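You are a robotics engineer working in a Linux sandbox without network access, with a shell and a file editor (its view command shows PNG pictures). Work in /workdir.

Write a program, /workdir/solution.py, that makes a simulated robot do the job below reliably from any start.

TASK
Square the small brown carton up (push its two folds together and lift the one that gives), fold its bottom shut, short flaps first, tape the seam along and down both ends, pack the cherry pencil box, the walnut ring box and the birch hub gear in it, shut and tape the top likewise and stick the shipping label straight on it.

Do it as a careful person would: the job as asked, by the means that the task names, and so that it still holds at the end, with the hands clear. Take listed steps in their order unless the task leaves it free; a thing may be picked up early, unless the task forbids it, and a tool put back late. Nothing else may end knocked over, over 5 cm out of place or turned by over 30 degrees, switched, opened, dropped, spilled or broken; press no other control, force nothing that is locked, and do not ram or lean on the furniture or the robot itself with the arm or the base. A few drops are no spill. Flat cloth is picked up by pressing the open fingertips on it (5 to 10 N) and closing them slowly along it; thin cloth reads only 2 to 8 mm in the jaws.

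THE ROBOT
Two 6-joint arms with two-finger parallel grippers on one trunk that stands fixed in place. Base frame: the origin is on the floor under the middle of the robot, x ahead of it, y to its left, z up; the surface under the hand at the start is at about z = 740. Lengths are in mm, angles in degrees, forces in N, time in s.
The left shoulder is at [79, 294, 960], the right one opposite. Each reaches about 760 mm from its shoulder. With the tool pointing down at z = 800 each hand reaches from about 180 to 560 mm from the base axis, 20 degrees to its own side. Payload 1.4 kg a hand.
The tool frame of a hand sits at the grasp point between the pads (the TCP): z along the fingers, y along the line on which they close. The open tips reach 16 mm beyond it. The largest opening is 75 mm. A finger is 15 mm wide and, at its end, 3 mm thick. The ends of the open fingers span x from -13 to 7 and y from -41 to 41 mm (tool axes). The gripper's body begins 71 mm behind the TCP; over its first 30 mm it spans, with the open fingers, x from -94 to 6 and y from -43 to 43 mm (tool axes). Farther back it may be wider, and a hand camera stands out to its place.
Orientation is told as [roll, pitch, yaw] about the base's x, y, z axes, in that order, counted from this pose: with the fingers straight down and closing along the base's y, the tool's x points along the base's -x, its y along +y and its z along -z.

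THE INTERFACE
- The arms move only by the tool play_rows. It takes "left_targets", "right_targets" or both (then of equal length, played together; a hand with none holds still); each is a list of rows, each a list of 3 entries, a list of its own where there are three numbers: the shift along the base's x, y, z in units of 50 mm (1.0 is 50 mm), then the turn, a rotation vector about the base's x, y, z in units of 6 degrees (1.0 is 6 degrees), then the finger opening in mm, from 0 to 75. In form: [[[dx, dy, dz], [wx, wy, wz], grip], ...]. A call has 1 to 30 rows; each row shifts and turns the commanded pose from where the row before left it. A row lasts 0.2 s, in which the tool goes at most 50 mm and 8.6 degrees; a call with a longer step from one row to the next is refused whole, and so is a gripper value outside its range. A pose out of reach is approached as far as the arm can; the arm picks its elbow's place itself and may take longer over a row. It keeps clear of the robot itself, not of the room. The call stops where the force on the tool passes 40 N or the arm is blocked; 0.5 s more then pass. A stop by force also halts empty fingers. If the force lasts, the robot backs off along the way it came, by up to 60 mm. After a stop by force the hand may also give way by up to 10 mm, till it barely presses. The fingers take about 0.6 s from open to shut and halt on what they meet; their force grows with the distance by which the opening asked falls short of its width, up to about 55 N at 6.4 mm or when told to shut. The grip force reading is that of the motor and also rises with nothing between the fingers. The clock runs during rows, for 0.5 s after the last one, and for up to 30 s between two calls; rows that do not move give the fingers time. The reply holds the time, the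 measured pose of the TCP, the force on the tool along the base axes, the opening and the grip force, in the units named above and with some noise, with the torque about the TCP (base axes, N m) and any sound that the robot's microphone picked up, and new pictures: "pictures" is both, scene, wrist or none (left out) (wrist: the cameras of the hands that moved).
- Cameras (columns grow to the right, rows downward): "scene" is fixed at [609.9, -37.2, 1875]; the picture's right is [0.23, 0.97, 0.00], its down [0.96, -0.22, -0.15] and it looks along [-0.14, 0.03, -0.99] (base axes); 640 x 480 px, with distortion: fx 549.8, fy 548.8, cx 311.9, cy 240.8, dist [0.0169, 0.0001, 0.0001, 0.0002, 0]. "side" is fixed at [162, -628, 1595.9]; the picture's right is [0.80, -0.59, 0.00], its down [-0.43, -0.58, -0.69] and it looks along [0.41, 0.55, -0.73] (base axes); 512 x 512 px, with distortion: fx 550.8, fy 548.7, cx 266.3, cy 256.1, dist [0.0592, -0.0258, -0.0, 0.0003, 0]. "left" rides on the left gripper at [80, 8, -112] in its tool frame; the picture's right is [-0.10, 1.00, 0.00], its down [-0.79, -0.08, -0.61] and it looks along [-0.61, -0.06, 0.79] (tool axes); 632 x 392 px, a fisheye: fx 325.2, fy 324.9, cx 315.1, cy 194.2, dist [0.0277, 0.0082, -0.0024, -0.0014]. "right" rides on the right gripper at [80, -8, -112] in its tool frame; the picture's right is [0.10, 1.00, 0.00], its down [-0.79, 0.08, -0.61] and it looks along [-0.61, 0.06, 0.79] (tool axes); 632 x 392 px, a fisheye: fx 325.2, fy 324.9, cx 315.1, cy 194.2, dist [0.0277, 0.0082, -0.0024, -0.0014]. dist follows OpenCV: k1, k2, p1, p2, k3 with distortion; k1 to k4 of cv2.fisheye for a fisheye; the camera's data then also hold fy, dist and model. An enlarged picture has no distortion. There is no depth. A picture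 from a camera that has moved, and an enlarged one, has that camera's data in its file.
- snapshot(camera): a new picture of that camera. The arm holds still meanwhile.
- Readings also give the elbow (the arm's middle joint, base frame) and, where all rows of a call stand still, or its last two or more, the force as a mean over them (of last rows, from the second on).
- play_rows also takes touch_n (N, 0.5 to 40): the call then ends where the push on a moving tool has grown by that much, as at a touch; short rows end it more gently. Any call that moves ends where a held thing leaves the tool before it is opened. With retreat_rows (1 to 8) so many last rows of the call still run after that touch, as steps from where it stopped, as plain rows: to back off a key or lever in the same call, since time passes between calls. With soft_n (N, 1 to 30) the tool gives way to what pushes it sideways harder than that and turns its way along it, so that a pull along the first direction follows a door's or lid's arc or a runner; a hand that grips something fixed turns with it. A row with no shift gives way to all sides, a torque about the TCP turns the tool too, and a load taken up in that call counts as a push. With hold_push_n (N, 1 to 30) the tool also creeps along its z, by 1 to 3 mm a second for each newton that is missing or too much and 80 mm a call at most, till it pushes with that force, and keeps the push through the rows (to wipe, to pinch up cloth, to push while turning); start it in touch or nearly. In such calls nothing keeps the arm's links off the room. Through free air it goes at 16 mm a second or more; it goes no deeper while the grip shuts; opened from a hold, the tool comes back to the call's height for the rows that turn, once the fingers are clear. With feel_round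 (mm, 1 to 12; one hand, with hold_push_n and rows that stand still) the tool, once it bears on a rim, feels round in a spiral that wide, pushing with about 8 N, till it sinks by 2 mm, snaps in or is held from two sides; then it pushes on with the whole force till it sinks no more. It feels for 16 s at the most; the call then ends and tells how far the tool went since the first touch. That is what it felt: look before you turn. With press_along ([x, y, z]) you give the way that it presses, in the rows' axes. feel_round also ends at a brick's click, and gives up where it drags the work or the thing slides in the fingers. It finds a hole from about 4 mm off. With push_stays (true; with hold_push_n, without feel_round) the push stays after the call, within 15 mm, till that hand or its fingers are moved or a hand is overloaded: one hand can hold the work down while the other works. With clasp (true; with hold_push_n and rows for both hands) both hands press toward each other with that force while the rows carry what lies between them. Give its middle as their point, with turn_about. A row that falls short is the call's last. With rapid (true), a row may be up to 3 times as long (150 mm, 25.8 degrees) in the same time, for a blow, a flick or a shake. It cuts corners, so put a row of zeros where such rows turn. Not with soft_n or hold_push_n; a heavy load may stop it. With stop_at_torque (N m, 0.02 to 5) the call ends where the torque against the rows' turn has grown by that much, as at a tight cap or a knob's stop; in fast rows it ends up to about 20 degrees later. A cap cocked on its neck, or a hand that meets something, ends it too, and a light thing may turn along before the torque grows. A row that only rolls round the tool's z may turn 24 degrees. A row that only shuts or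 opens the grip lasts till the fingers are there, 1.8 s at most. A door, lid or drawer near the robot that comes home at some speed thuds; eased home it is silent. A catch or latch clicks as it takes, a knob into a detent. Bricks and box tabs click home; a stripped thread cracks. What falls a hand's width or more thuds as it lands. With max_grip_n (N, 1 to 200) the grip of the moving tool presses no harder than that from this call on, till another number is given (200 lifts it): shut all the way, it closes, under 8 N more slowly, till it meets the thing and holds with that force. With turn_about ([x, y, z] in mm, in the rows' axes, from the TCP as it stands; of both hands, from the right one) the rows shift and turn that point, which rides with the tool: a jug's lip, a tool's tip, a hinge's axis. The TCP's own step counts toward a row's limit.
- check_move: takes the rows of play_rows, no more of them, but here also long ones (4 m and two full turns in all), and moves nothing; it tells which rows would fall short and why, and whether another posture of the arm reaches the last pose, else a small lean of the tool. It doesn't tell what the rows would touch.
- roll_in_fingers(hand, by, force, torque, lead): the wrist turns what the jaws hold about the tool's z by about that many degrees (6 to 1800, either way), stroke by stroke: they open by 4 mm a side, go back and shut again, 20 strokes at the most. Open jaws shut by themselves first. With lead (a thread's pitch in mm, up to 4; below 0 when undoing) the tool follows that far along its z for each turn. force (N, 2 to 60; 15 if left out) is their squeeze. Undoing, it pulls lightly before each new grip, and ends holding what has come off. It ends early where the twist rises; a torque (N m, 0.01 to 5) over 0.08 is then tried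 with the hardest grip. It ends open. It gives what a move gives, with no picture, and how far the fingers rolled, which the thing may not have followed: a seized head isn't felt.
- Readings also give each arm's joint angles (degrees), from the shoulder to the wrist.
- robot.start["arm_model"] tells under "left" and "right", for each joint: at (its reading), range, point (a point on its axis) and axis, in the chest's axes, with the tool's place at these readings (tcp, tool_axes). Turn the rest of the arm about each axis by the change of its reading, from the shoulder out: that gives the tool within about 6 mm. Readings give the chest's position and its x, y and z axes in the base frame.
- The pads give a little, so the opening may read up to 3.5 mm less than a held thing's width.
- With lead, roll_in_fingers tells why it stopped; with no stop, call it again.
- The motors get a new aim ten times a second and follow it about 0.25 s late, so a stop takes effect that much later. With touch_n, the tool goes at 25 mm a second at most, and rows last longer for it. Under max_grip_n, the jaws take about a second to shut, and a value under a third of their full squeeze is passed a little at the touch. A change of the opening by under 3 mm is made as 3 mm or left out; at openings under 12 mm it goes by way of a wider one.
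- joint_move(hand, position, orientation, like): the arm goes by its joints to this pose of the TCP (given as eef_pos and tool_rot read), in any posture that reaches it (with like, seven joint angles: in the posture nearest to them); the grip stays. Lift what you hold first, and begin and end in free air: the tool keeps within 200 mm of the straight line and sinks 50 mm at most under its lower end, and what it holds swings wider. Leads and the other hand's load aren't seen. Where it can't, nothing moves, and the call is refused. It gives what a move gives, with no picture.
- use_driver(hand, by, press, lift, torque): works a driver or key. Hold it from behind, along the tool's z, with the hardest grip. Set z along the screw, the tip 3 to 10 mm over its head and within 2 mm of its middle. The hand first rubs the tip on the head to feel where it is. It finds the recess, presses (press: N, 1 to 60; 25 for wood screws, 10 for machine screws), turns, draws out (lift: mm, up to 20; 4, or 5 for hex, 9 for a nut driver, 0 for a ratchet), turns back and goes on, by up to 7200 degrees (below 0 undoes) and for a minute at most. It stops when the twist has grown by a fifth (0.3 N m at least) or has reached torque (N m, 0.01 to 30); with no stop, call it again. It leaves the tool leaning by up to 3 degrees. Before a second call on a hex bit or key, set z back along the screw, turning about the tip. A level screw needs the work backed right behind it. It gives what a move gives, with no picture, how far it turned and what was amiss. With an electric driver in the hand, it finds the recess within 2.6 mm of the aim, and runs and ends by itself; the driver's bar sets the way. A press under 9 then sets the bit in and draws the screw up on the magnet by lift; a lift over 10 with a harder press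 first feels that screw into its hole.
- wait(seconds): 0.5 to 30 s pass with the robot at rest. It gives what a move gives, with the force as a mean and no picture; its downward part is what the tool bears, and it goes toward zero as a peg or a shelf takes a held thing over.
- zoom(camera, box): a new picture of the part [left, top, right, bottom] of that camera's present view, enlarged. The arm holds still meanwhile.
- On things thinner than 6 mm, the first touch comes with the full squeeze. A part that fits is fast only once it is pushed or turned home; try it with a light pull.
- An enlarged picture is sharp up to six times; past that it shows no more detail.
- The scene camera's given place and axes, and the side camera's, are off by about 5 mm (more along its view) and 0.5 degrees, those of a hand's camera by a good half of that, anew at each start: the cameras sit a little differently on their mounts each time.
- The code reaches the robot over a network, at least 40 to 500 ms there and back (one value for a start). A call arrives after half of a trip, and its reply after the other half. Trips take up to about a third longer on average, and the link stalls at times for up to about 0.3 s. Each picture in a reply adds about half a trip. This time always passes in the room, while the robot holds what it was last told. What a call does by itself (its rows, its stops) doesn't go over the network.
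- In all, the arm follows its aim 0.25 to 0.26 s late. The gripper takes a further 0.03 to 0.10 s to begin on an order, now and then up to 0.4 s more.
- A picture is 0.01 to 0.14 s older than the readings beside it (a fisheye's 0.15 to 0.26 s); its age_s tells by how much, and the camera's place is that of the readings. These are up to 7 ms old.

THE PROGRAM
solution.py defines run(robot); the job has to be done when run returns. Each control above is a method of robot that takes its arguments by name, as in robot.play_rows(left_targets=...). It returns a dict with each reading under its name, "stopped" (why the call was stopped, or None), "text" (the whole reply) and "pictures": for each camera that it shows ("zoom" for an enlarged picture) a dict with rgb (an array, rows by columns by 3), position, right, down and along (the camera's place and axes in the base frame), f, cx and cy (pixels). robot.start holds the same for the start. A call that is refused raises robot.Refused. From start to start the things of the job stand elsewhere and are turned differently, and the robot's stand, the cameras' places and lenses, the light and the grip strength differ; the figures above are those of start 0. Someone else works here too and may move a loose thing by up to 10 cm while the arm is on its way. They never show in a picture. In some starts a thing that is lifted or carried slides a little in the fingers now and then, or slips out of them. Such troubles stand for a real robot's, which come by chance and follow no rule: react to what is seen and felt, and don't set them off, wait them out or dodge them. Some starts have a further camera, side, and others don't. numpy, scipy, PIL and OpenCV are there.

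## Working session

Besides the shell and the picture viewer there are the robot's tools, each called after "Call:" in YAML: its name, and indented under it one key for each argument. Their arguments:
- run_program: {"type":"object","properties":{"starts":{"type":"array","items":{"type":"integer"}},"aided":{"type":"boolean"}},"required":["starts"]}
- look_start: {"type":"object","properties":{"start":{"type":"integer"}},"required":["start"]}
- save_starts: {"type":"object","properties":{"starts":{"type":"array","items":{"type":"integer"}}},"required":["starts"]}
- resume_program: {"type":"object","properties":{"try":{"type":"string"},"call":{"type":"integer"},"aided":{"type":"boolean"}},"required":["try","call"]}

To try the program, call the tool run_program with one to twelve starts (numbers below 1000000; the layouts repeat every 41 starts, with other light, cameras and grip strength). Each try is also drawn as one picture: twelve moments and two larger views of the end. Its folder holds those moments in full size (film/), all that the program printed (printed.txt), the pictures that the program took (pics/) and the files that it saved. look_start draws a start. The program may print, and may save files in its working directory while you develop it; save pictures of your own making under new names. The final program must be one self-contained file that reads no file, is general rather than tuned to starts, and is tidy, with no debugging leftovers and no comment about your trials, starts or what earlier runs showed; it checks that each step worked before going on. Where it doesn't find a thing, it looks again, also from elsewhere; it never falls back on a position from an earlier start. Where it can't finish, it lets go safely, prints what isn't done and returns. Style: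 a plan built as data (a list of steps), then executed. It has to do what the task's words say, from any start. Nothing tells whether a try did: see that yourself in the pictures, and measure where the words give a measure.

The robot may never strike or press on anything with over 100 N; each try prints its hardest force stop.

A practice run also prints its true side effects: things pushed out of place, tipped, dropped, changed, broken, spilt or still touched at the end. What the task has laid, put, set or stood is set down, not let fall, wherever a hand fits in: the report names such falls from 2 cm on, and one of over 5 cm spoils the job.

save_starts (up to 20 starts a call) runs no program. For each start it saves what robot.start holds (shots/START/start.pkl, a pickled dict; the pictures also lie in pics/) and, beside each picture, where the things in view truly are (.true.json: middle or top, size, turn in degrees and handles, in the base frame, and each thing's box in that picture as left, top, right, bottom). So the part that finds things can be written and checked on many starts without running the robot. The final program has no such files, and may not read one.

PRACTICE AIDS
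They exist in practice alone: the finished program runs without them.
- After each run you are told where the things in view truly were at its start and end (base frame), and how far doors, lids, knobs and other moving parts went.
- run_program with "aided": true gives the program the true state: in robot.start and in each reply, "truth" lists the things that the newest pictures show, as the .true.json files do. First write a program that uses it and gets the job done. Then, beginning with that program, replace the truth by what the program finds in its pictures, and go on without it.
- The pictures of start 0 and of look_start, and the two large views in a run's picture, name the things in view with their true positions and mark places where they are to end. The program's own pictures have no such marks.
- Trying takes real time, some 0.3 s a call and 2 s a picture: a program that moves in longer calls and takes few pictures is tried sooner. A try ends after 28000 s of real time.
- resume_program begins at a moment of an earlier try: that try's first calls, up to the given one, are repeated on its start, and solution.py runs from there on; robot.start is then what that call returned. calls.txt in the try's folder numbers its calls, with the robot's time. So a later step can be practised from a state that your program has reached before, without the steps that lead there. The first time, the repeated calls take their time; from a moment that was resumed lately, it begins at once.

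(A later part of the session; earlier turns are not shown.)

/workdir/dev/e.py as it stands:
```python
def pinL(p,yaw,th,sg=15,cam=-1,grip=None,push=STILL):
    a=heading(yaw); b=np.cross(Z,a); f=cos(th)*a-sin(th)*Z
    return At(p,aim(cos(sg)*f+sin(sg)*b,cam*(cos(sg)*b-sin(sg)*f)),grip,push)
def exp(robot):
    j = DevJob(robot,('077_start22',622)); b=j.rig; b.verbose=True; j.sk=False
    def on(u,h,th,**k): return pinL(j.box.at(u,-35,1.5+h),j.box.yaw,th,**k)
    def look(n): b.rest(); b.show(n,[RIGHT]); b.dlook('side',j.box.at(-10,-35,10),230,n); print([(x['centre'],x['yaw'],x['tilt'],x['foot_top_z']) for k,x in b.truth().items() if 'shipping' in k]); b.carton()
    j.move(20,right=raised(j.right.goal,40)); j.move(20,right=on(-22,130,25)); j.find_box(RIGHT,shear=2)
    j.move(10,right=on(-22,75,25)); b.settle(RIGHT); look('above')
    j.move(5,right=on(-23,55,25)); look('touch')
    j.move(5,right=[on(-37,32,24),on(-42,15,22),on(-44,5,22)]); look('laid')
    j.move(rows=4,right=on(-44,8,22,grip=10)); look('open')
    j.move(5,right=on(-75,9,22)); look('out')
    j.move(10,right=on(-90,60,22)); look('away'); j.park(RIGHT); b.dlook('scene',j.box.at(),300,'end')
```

View /workdir/dev/t.png

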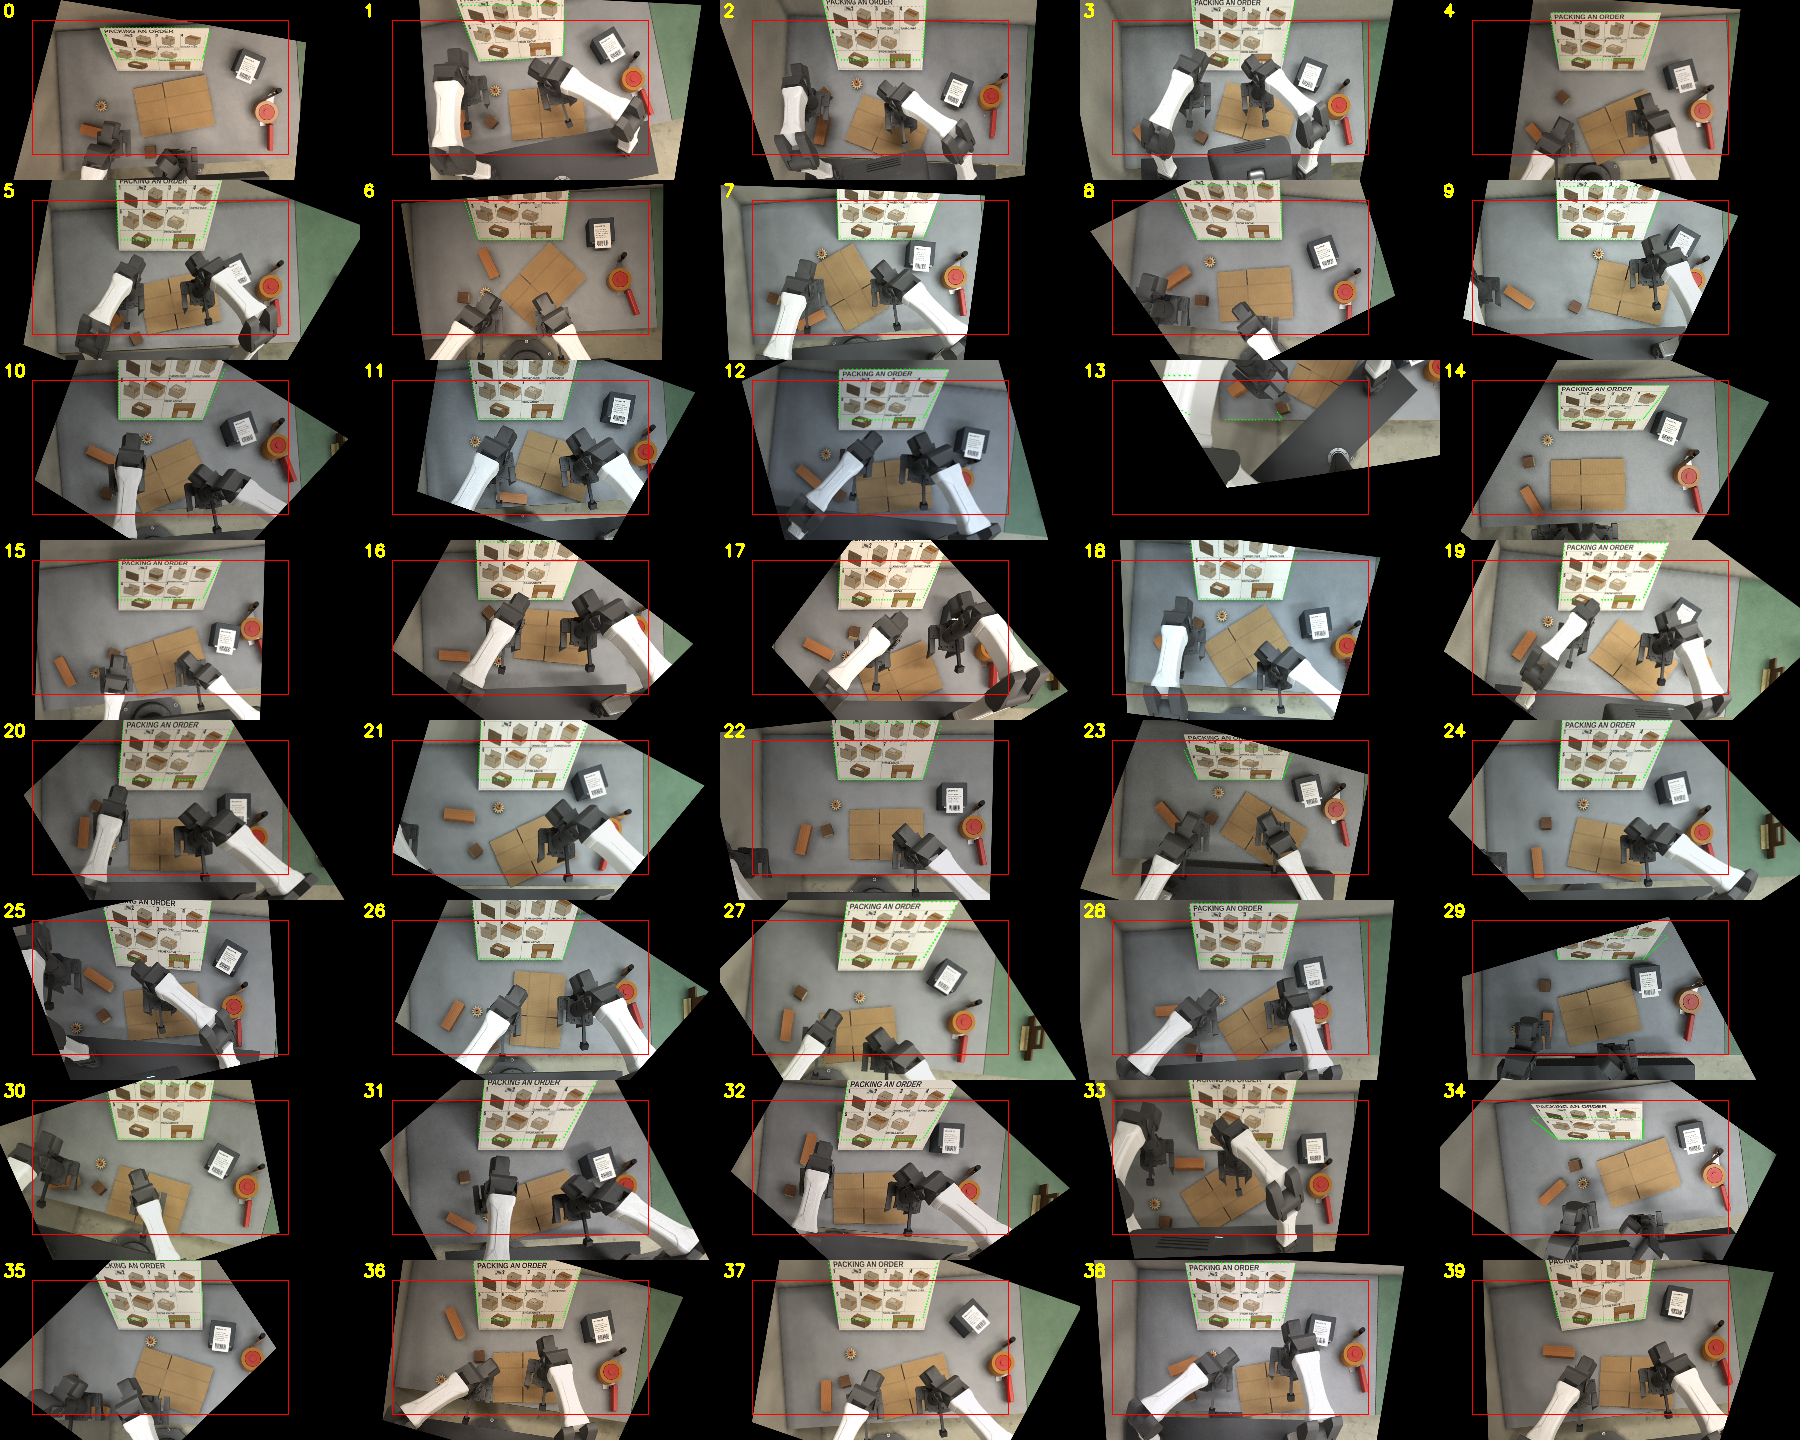

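```bash
cd /workdir; wc -l src/*.py dev/harness.py dev/e.py; cat src/a_geom.py src/a_solid.py src/b_rig.py
```

```text
  178 src/a_geom.py
   37 src/a_solid.py
  263 src/b_rig.py
  314 src/c_view.py
   63 src/d_box.py
   34 src/d_things.py
  204 src/e_job.py
  101 src/f_form.py
  155 src/g_flaps.py
   94 src/h_tape.py
   41 src/i_turn.py
   69 src/j_pack.py
  118 dev/harness.py
   14 dev/e.py
 1685 total
import copy
import itertools
import time

import cv2
import numpy as np
from scipy import linalg, ndimage, optimize
from scipy.spatial.transform import Rotation

# ----------------------------------------------------------------------------- geometry

HANDS = LEFT, RIGHT = 'left', 'right'
SIDE = {LEFT: 1, RIGHT: -1}
OTHER = {LEFT: RIGHT, RIGHT: LEFT}
X, Y, Z = np.eye(3)
DOWN = np.diag([-1.0, 1.0, -1.0])
LEVEL, STILL = X + Y, np.zeros(3)
TABLE = 740.0


def vec(*x):
    return np.array(x, float)


def sin(a):
    return np.sin(np.radians(a))


def cos(a):
    return np.cos(np.radians(a))


def tan(a):
    return np.tan(np.radians(a))


def atan2(y, x):
    return np.degrees(np.arctan2(y, x))


def wrap(a, period=360):
    return (a + period / 2) % period - period / 2


def norm(v):
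    return np.linalg.norm(v, axis=-1)


def unit(v):
    return np.asarray(v, float) / norm(v)[..., None]


def turn(v):
    """Rotation matrix of a rotation vector in degrees."""
    return Rotation.from_rotvec(v, degrees=True).as_matrix()


def turn_of(R):
    return Rotation.from_matrix(R).as_rotvec(degrees=True)


def heading(yaw):
    return np.stack([cos(yaw), sin(yaw), 0 * sin(yaw)], -1)


def yaw_of(v):
    return atan2(v[1], v[0])


def aim(z, x):
    """Tool axes with the fingers along z and the camera toward x."""
    z = unit(z)
    x = unit(x - z * (x * z).sum(-1, keepdims=True))
    return np.stack([x, np.cross(z, x), z], -1)


def tool(yaw, lean=0, roll=0):
    """Fingers down, leant toward the heading yaw, then rolled about themselves."""
    return turn(yaw * Z) @ turn(-lean * Y) @ DOWN @ turn(roll * Z)


# ----------------------------------------------------------------------------- the arms

TIP = vec(-3, 0, 16)
UPPER, FORE, FORE_BEND, WRIST, HAND, OFFSET = 264.0, 252.24, 13.76, 74.0, 166.3, 44.0
LIMITS = np.array([[-148, 173], [-88, 118], [20, 175], [-88, 88], [2, 178], [-118, 118]])


def inverse(hand, p, R):
    """Joint angles for TCP poses (any leading shape); the elbow reads straight where out of reach."""
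    s = SIDE[hand]
    x, z = R[..., 0], R[..., 2]
    w = p - HAND * z - OFFSET * x - vec(60, 300 * s, 960)
    az = atan2(w[..., 1], w[..., 0])
    pitch = atan2(-z[..., 2], z[..., 0] * cos(az) + z[..., 1] * sin(az))
    out = np.hypot(w[..., 0], w[..., 1]) - 20 - WRIST * cos(pitch)
    up = w[..., 2] + WRIST * sin(pitch)
    c = (out ** 2 + up ** 2 - UPPER ** 2 - FORE ** 2) / (2 * UPPER * FORE)
    bend = np.degrees(np.arccos(np.clip(c, -1, 1)))
    q2 = atan2(out, up) - atan2(FORE * sin(bend), UPPER + FORE * cos(bend))
    q3 = bend + FORE_BEND - 50 * np.maximum(c - 1, 0)
    q5 = 90 + s * np.degrees(np.arcsin(np.clip(z[..., 1] * cos(az) - z[..., 0] * sin(az), -1, 1)))
    n = np.stack([sin(pitch) * cos(az), sin(pitch) * sin(az), cos(pitch)], -1)
    q6 = -s * atan2((x * np.cross(n, z)).sum(-1), -(x * n).sum(-1))
    return np.stack([-s * az, q2, q3, wrap(pitch - q2 - q3 + 90), q5, q6], -1)


def forward(hand, q):
    """TCP, tool axes, and a point on each joint's axis with that axis."""
    s = SIDE[hand]
    q = np.asarray(q, float)[..., None]
    q1, q2, q3, q4, q5, q6 = (q[..., k, :] for k in range(6))
    out = cos(q1) * X - s * sin(q1) * Y
    side = np.cross(Z, out)
    pitch = q2 + q3 + q4 - 90
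    link, n = cos(pitch) * out - sin(pitch) * Z, sin(pitch) * out + cos(pitch) * Z
    base = vec(60, 300 * s, 960) + 0 * out
    shoulder = base + 20 * out
    elbow = shoulder + UPPER * (sin(q2) * out + cos(q2) * Z)
    wrist = elbow + FORE * (sin(q2 + q3 - FORE_BEND) * out + cos(q2 + q3 - FORE_BEND) * Z)
    centre = wrist + WRIST * link
    z = sin(q5) * link - s * cos(q5) * side
    x = -cos(q6) * n - s * sin(q6) * np.cross(n, z)
    return (centre + HAND * z + OFFSET * x, np.stack([x, np.cross(z, x), z], -1),
            np.stack([base, shoulder, elbow, wrist, centre, centre], -2),
            np.stack([-s * Z + 0 * out, side, side, side, s * n, -s * z], -2))


def leeway(q):
    """Degrees left to the nearest joint limit."""
    return np.minimum(q - LIMITS[:, 0], LIMITS[:, 1] - q).min(-1)


def hand_balls(hand, opening):
    """Balls (x, y, z, radius) in tool axes that cover the gripper and its camera."""
    finger = [(-3, 2, 10, 6), (-8, 4, -8, 11), (-12, 7, -32, 17), (-38, 7, -45, 14),
              (-12, 9, -58, 18), (-44, 9, -60, 16), (-74, 9, -62, 13)]
    balls = [(x, s * (y + opening / 2), z, r) for x, y, z, r in finger for s in (-1, 1)]
    balls += [(x, y, -86, 17) for x in (-79, -44, -9) for y in (-28, 0, 28)]
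    balls += [(-44, 0, -118, 31), (-44, 0, -145, 33), (-44, 0, -170, 42)]
    balls += [(x, 8 * SIDE[hand], -120, r) for x, r in ((10, 8), (35, 8), (58, 8), (86, 19))]
    return np.array(balls, float)


def placed(balls, p, R):
    centres = p[..., None, :] + balls[:, :3] @ np.swapaxes(R, -1, -2)
    return np.concatenate([centres, np.broadcast_to(balls[:, 3:], centres.shape[:-1] + (1,))], -1)


def arm_balls(hand, q, opening=0):
    """Balls in the base frame that cover the hand, the wrist, the forearm and the upper arm."""
    p, R, P, axes = forward(hand, q)
    links = [(P[..., 4, :] + 68 * SIDE[hand] * axes[..., 4, :], 42), (P[..., 3, :], 48), ((P[..., 3, :] + P[..., 4, :]) / 2, 48)]
    links += [(P[..., 2, :] * (1 - t) + P[..., 3, :] * t, 34) for t in (0, .25, .5, .75)]
    links += [(P[..., 2, :] * (1 - t) + P[..., 1, :] * t, 36) for t in (.2, .4)]
    links = np.stack([np.concatenate([c, np.full(c.shape[:-1] + (1,), r)], -1) for c, r in links], -2)
    return np.concatenate([placed(hand_balls(hand, opening), p, R), links], -2)


def gap_to_box(balls, low, high, origin=np.zeros(3), axes=np.eye(3)):
    p = (balls[..., :3] - origin) @ axes
    d = np.maximum(np.asarray(low) - p, p - np.asarray(high))
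    return (norm(np.maximum(d, 0)) + np.minimum(d.max(-1), 0) - balls[..., 3]).min(-1)


def gap_between(a, b):
    d = norm(a[..., :, None, :3] - b[..., None, :, :3]) - a[..., :, None, 3] - b[..., None, :, 3]
    return d.min((-1, -2))


def gap_to_trunk(balls):
    gap = gap_to_box(balls, (-80, -440, 790), (163, 440, 850))
    for x, y, r in ((-45, 0, 30), (60, 300, 60), (60, -300, 60)):
        top = np.inf if y == 0 else 965
        d = np.hypot(np.hypot(balls[..., 0] - x, balls[..., 1] - y), np.maximum(balls[..., 2] - top, 0))
        gap = np.minimum(gap, (d - r - balls[..., 3]).min(-1))
    return gap



class Block:
    """A cuboid: its middle, its size and its axes."""

    def __init__(self, c, size, axes=np.eye(3)):
        self.c, self.half, self.axes = np.asarray(c, float), np.asarray(size, float) / 2, axes

    def points(self, local):
        """Base-frame points from coordinates that run from -1 to 1."""
        return self.c + (local * self.half) @ self.axes.T

    def gap(self, balls):
        return gap_to_box(balls, -self.half, self.half, self.c, self.axes)

    def depth(self, eye, rays):
        """How far along each ray the block begins; infinite where the ray misses it."""
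        with np.errstate(divide='ignore', invalid='ignore'):
            ends = (np.array([-self.half, self.half])[:, None] - (eye - self.c) @ self.axes) / (rays @ self.axes)
        near, far = ends.min(0).max(-1), ends.max(0).min(-1)
        return np.where((near < far) & (far > 0), near, np.inf)


def lying(x, y, yaw, size, foot=TABLE):
    return Block((x, y, foot + size[2] / 2), size, turn(yaw * Z))


def drum(c, radius, height, axes=np.eye(3), n=6):
    """An upright cylinder, as blocks that cross at its axis."""
    size = 2 * radius * vec(cos(90 / n), sin(90 / n), 0) * 1.02 + height * Z
    return [Block(c, size, axes @ turn(180 * k / n * Z)) for k in range(n)]


def set_down(blocks, x, y, yaw):
    """Blocks that are given in a thing's own axes, for that thing lying on the table."""
    axes = turn(yaw * Z)
    return [Block(vec(x, y, TABLE) + axes @ b.c, 2 * b.half, axes @ b.axes) for b in blocks]
# ----------------------------------------------------------------------------- motion

STICTION = vec(0.33, 0.4, 0.15, 1.05, 1.0, 0.78)    # degrees by which an unloaded joint trails its command
DRAG = vec(0.1, 0.13, 0.18, 0.35, 0.2, 0.2)         # and so many more for each N m on it
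SAG = vec(0, 0, -0.27, 0, 0, 0)
STIFFNESS = vec(80, 80, 80, 10, 10, 10)             # N m per radian
FLEX = vec(0.1, 0.03, 0.06, 0.35, 0.2, 0.2)         # degrees per N m that the motors do not read
RATES = vec(1.6, 1.3, 1.0, 0.9, 0.9, 0.6)           # how much of the tool's speed each joint takes up


class Fault(Exception):
    """A step did not work out."""


class At:
    """A waypoint: the arm's working point at p, tool axes R, the opening, and the force and moment to exert."""

    def __init__(self, p=None, R=None, grip=None, push=None, twist=(0, 0, 0)):
        self.p, self.R, self.grip = p, R, grip
        self.push = push if push is None or len(push) == 6 else np.r_[push, twist]

    def after(self, last):
        return At(*(old if new is None else new for new, old in
                    zip((self.p, self.R, self.grip, self.push), (last.p, last.R, last.grip, last.push))))

    def toward(self, end, t):
        return At(self.p + t * (end.p - self.p), turn(t * turn_of(end.R @ self.R.T)) @ self.R,
                  end.grip, self.push + t * (end.push - self.push))


class Arm:
    """One arm: what it reads, where it truly is, and the command that gets its soft joints to a waypoint.

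    Its error holds joint offsets, passing joint offsets, a shift of its foot, a shift of its hand
    and a turn of its camera; the pictures tell what they are."""

    DOUBT = np.r_[0.6, 0.7, 0.7, 2.8, 1.8, 1.8, [0.12] * 3, [0.25] * 3, [3] * 6, [0.25] * 3]

    def __init__(self, name, reply):
        self.name, self.point, self.load, self.cargo = name, TIP, None, None
        self.error = np.zeros(21)
        self.read(reply)
        self.grip = min(75.0, self.width)
        self.resync()

    def doubt(self):
        """The error's covariance before any picture: joint offsets hardly show at a hand that points down."""
        tcp, _, origins, axes = forward(self.name, inverse(self.name, vec(400, 280 * SIDE[self.name], 800), DOWN))
        root = np.diag(self.DOUBT)
        root[12:15, :6] = -0.85 * np.radians(np.cross(axes, tcp - origins)).T * self.DOUBT[:6]
        return root @ root.T

    def read(self, reply):
        R = Rotation.from_euler('xyz', reply[self.name + '_tool_rot'], degrees=True).as_matrix() @ DOWN
        self.reading = np.array(reply[self.name + '_eef_pos'], float), R
        self.width = reply[self.name + '_width']
        self.force = np.array(reply[self.name + '_contact_force'], float)

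    def resync(self):
        self.sent, self.lag, self.trim = self.reading, np.zeros(6), np.zeros(6)
        self.give = FLEX * self.torques(inverse(self.name, *self.reading), np.zeros(6))[0]
        self.q, self.push = self.angles(), np.zeros(6)

    def angles(self, error=None):
        error = self.error if error is None else error
        return inverse(self.name, *self.reading) + error[:6] + error[6:12] + self.give

    def pose(self, q=None, error=None):
        """The true TCP and tool axes, as the arm stands or at other joint angles."""
        error = self.error if error is None else error
        tcp, R = forward(self.name, self.angles(error) if q is None else q)[:2]
        return tcp + error[12:15] + R @ error[15:18], R

    def at(self, q, push=(0, 0, 0)):
        tcp, R = self.pose(q)
        return At(tcp + R @ self.point, R, self.grip, push)

    @property
    def now(self):
        return self.at(self.angles(), self.push)

    @property
    def goal(self):
        return self.at(self.q, self.push)

    def joints(self, at):
        return inverse(self.name, at.p - at.R @ (self.point + self.error[15:18]) - self.error[12:15], at.R)

    def leeway(self, at):
        return leeway(self.joints(at) - self.error[:6])

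    def balls(self):
        balls = arm_balls(self.name, self.q, self.grip)
        return balls if self.cargo is None else np.vstack([balls, placed(self.cargo, *self.pose(self.q))])

    def torques(self, q, push):
        """What the arm's own weight puts on each joint, and what each exerts for the load and the push."""
        tcp, R, origins, axes = forward(self.name, q)

        def moment(force, p):
            return np.cross(axes, p - origins) @ force / 1000

        own = moment(-8 * Z, tcp + R @ vec(-35, 0, -105))
        own += sum(moment(-weight * Z, origins[k]) * (np.arange(6) < k) for k, weight in ((2, 12), (3, 7), (4, 4)))
        exerted = moment(push[:3], tcp + R @ self.point) + axes @ push[3:]
        if self.load:
            exerted += moment(self.load[0] * Z, tcp + R @ self.load[1])
        return own, exerted

    def command(self, at):
        """The pose to command so that the arm arrives at this waypoint and exerts its push."""
        q = self.joints(at)
        own, exerted = self.torques(q, at.push)
        friction = STICTION + DRAG * np.abs(own - exerted)
        self.lag, self.give = np.clip(self.lag + 8 * (q - self.q), -friction, friction), FLEX * (own - exerted)
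        self.q, self.grip, self.push = q, at.grip, at.push
        q = q - self.error[:6] - self.error[6:12] - self.give + self.lag + self.trim + SAG + np.degrees(exerted / STIFFNESS)
        return forward(self.name, np.clip(q, LIMITS[:, 0], LIMITS[:, 1]))[:2]

    def believe(self, error):
        self.q = self.q + (error - self.error)[:12].reshape(2, 6).sum(0)
        self.error = error


class Rig:
    """Both arms and the cameras."""

    def __init__(self, robot):
        self.robot, self.reply, self.rested = robot, robot.start, True
        self.arms = {hand: Arm(hand, robot.start) for hand in HANDS}
        self.left, self.right = self.arms[LEFT], self.arms[RIGHT]

    def call(self, control, **arguments):
        try:
            self.reply = getattr(self.robot, control)(**arguments)
        except self.robot.Refused as refusal:
            raise Fault(f'{control} was refused: {refusal}')
        for arm in self.arms.values():
            if arm.name + '_eef_pos' in self.reply:
                arm.read(self.reply)
        return self.reply

    def rest(self):
        """Lets the arms creep to a stop."""
        if not self.rested:
            self.call('wait', seconds=0.7)
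        self.rested = True

    def move(self, speed=30, spin=6, rows=1, pictures='none', **arguments):
        """Straight moves through waypoints, given by hand name; two hands keep step leg by leg."""
        legs = {hand: arguments.pop(hand) for hand in HANDS if hand in arguments}
        legs = {hand: leg if isinstance(leg, list) else [leg] for hand, leg in legs.items()}
        last = {hand: self.arms[hand].goal for hand in legs}
        paths = {hand: [] for hand in legs}
        for k in range(max(map(len, legs.values()))):
            ends = {hand: (leg[k] if k < len(leg) else At()).after(last[hand]) for hand, leg in legs.items()}
            n = int(np.ceil(max(max(rows, norm(ends[hand].p - last[hand].p) / speed,
                                    norm(turn_of(ends[hand].R @ last[hand].R.T)) / spin) for hand in legs)))
            for hand in legs:
                paths[hand] += [last[hand].toward(ends[hand], (i + 1) / n) for i in range(n)]
            last = ends
        return self.play(paths, pictures, **arguments)

    def play(self, paths, pictures='none', **arguments):
        """Plays one waypoint a row. A stop by force is a fault unless a touch was asked for."""
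        for hand, path in paths.items():
            if min(map(self.arms[hand].leeway, path)) < -3:
                raise Fault(f'the {hand} arm cannot reach there')
        targets = {hand: [] for hand in paths}
        for hand in paths:
            self.arms[hand].q = self.arms[hand].angles()
        for points in zip(*paths.values()):
            steps = {}
            for hand, at in zip(paths, points):
                arm = self.arms[hand]
                (p0, R0), arm.sent = arm.sent, arm.command(at)
                steps[hand] = arm.sent[0] - p0, turn_of(arm.sent[1] @ R0.T)
            n = int(max(max(norm(shift) / 49, norm(w) / 8.5) for shift, w in steps.values())) + 1
            for hand, (shift, w) in steps.items():
                targets[hand] += [[(shift / 50 / n).tolist(), (w / 6 / n).tolist(), float(self.arms[hand].grip)]] * n
        count, self.rested = len(next(iter(targets.values()))), False
        for k in range(0, count, 30):
            reply = self.call('play_rows', pictures=pictures if k + 30 >= count else 'none', **arguments,
                              **{hand + '_targets': rows[k:k + 30] for hand, rows in targets.items()})
            if reply['stopped'] or 'out of reach' in reply['text']:
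                for hand in paths:
                    self.arms[hand].resync()
                if 'touch_n' not in arguments:
                    raise Fault(f"the move was cut short: {reply['stopped'] or 'out of reach'}")
                break
        return reply

    def settle(self, *hands, within=2.0):
        """Works off what friction and sag have left of the last move, for hands that touch nothing."""
        for _ in range(3):
            self.rest()
            off = [self.arms[hand] for hand in hands if norm(self.arms[hand].now.p - self.arms[hand].goal.p) > within]
            for arm in off:
                short = arm.q - arm.angles()
                arm.trim = np.clip(arm.trim + np.where(short * arm.lag > 0, short, 0), -5, 5)
            if off:
                self.move(**{arm.name: At() for arm in off})

    def glide(self, spin=8, **corners):
        """Moves by the joints, through the given joint angles."""
        paths = {}
        for hand, (qs, grip) in corners.items():
            arm = self.arms[hand]
            paths[hand] = [At(grip=grip).after(arm.at(q)) for q in joint_path([arm.q, *qs], spin)]
        n = max(map(len, paths.values()))
        return self.play({hand: path + path[-1:] * (n - len(path)) for hand, path in paths.items()})

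    def gap(self, hand, q, opening, blocks):
        """How far the arm, and what it carries, is from everything else at these joint angles."""
        arm = self.arms[hand]
        balls = arm_balls(hand, q, opening)
        if arm.cargo is not None:
            balls = np.concatenate([balls, placed(arm.cargo, *forward(hand, q)[:2])], -2)
        joints = forward(hand, q)[2]
        ahead = ((joints[..., 4, :] - joints[..., 0, :]) * unit(joints[..., 1, :] - joints[..., 0, :])).sum(-1)
        gaps = [(balls[..., 2] - balls[..., 3]).min(-1) - TABLE, gap_to_trunk(balls), ahead - 60,
                gap_between(balls, self.arms[OTHER[hand]].balls())] + [block.gap(balls) for block in blocks]
        return np.min(gaps, 0)

    def route(self, hand, end, opening, blocks, margin=30):
        """Joint angles to pass through, so as to reach the end with room to spare."""
        start = self.arms[hand].q
        ends = self.gap(hand, np.array([start, end]), opening, blocks)
        random = np.random.default_rng(0)
        routes = [[start, end]]
        for wide in np.linspace(0.15, 1, 400):
            hub = (start + end) / 2 + wide * (random.normal(size=6) * (25, 20, 25, 30, 25, 30) + (-10, -25, -20, 15, 0, 0))
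            a, b = random.uniform(0.4, 1, 2)
            vias = [q + t * (hub - (start + end) / 2) + t * random.uniform() * ((start + end) / 2 - q)
                    for q, t in ((start, a), (end, b))]
            routes.append([start, *np.clip(vias, LIMITS[:, 0] + 8, LIMITS[:, 1] - 8), end])
        best, spare = None, -np.inf
        for route in sorted(routes, key=lambda r: np.abs(np.diff(r, axis=0) * RATES).max(1).sum()):
            q = joint_path(route, 5)
            need = np.minimum(margin, np.minimum(ends[0] + 0.5 * np.abs((q - start) * RATES).max(1),
                                                 ends[1] + 0.5 * np.abs((q - end) * RATES).max(1)) - 3)
            left = (self.gap(hand, q, opening, blocks) - need).min()
            if left > spare:
                best, spare = route[1:], left
            if left >= 0:
                break
        if spare < -margin / 2:
            raise Fault(f'the {hand} arm finds no free way')
        return best

    def travel(self, hand, to, blocks=(), spin=8):
        """Through free air to a waypoint, or to joint angles."""
        arm = self.arms[hand]
        end, grip = (arm.joints(to), arm.grip if to.grip is None else to.grip) if isinstance(to, At) else (to, arm.grip)
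        self.eyes.forget(hand)
        arm.trim = np.zeros(6)
        return self.glide(spin, **{hand: (self.route(hand, end, max(grip, arm.grip), blocks), grip)})


def joint_path(corners, step):
    return np.vstack([np.linspace(a, b, int(np.abs((b - a) * RATES).max() / step) + 2)[1:]
                      for a, b in zip(corners, corners[1:])])
```

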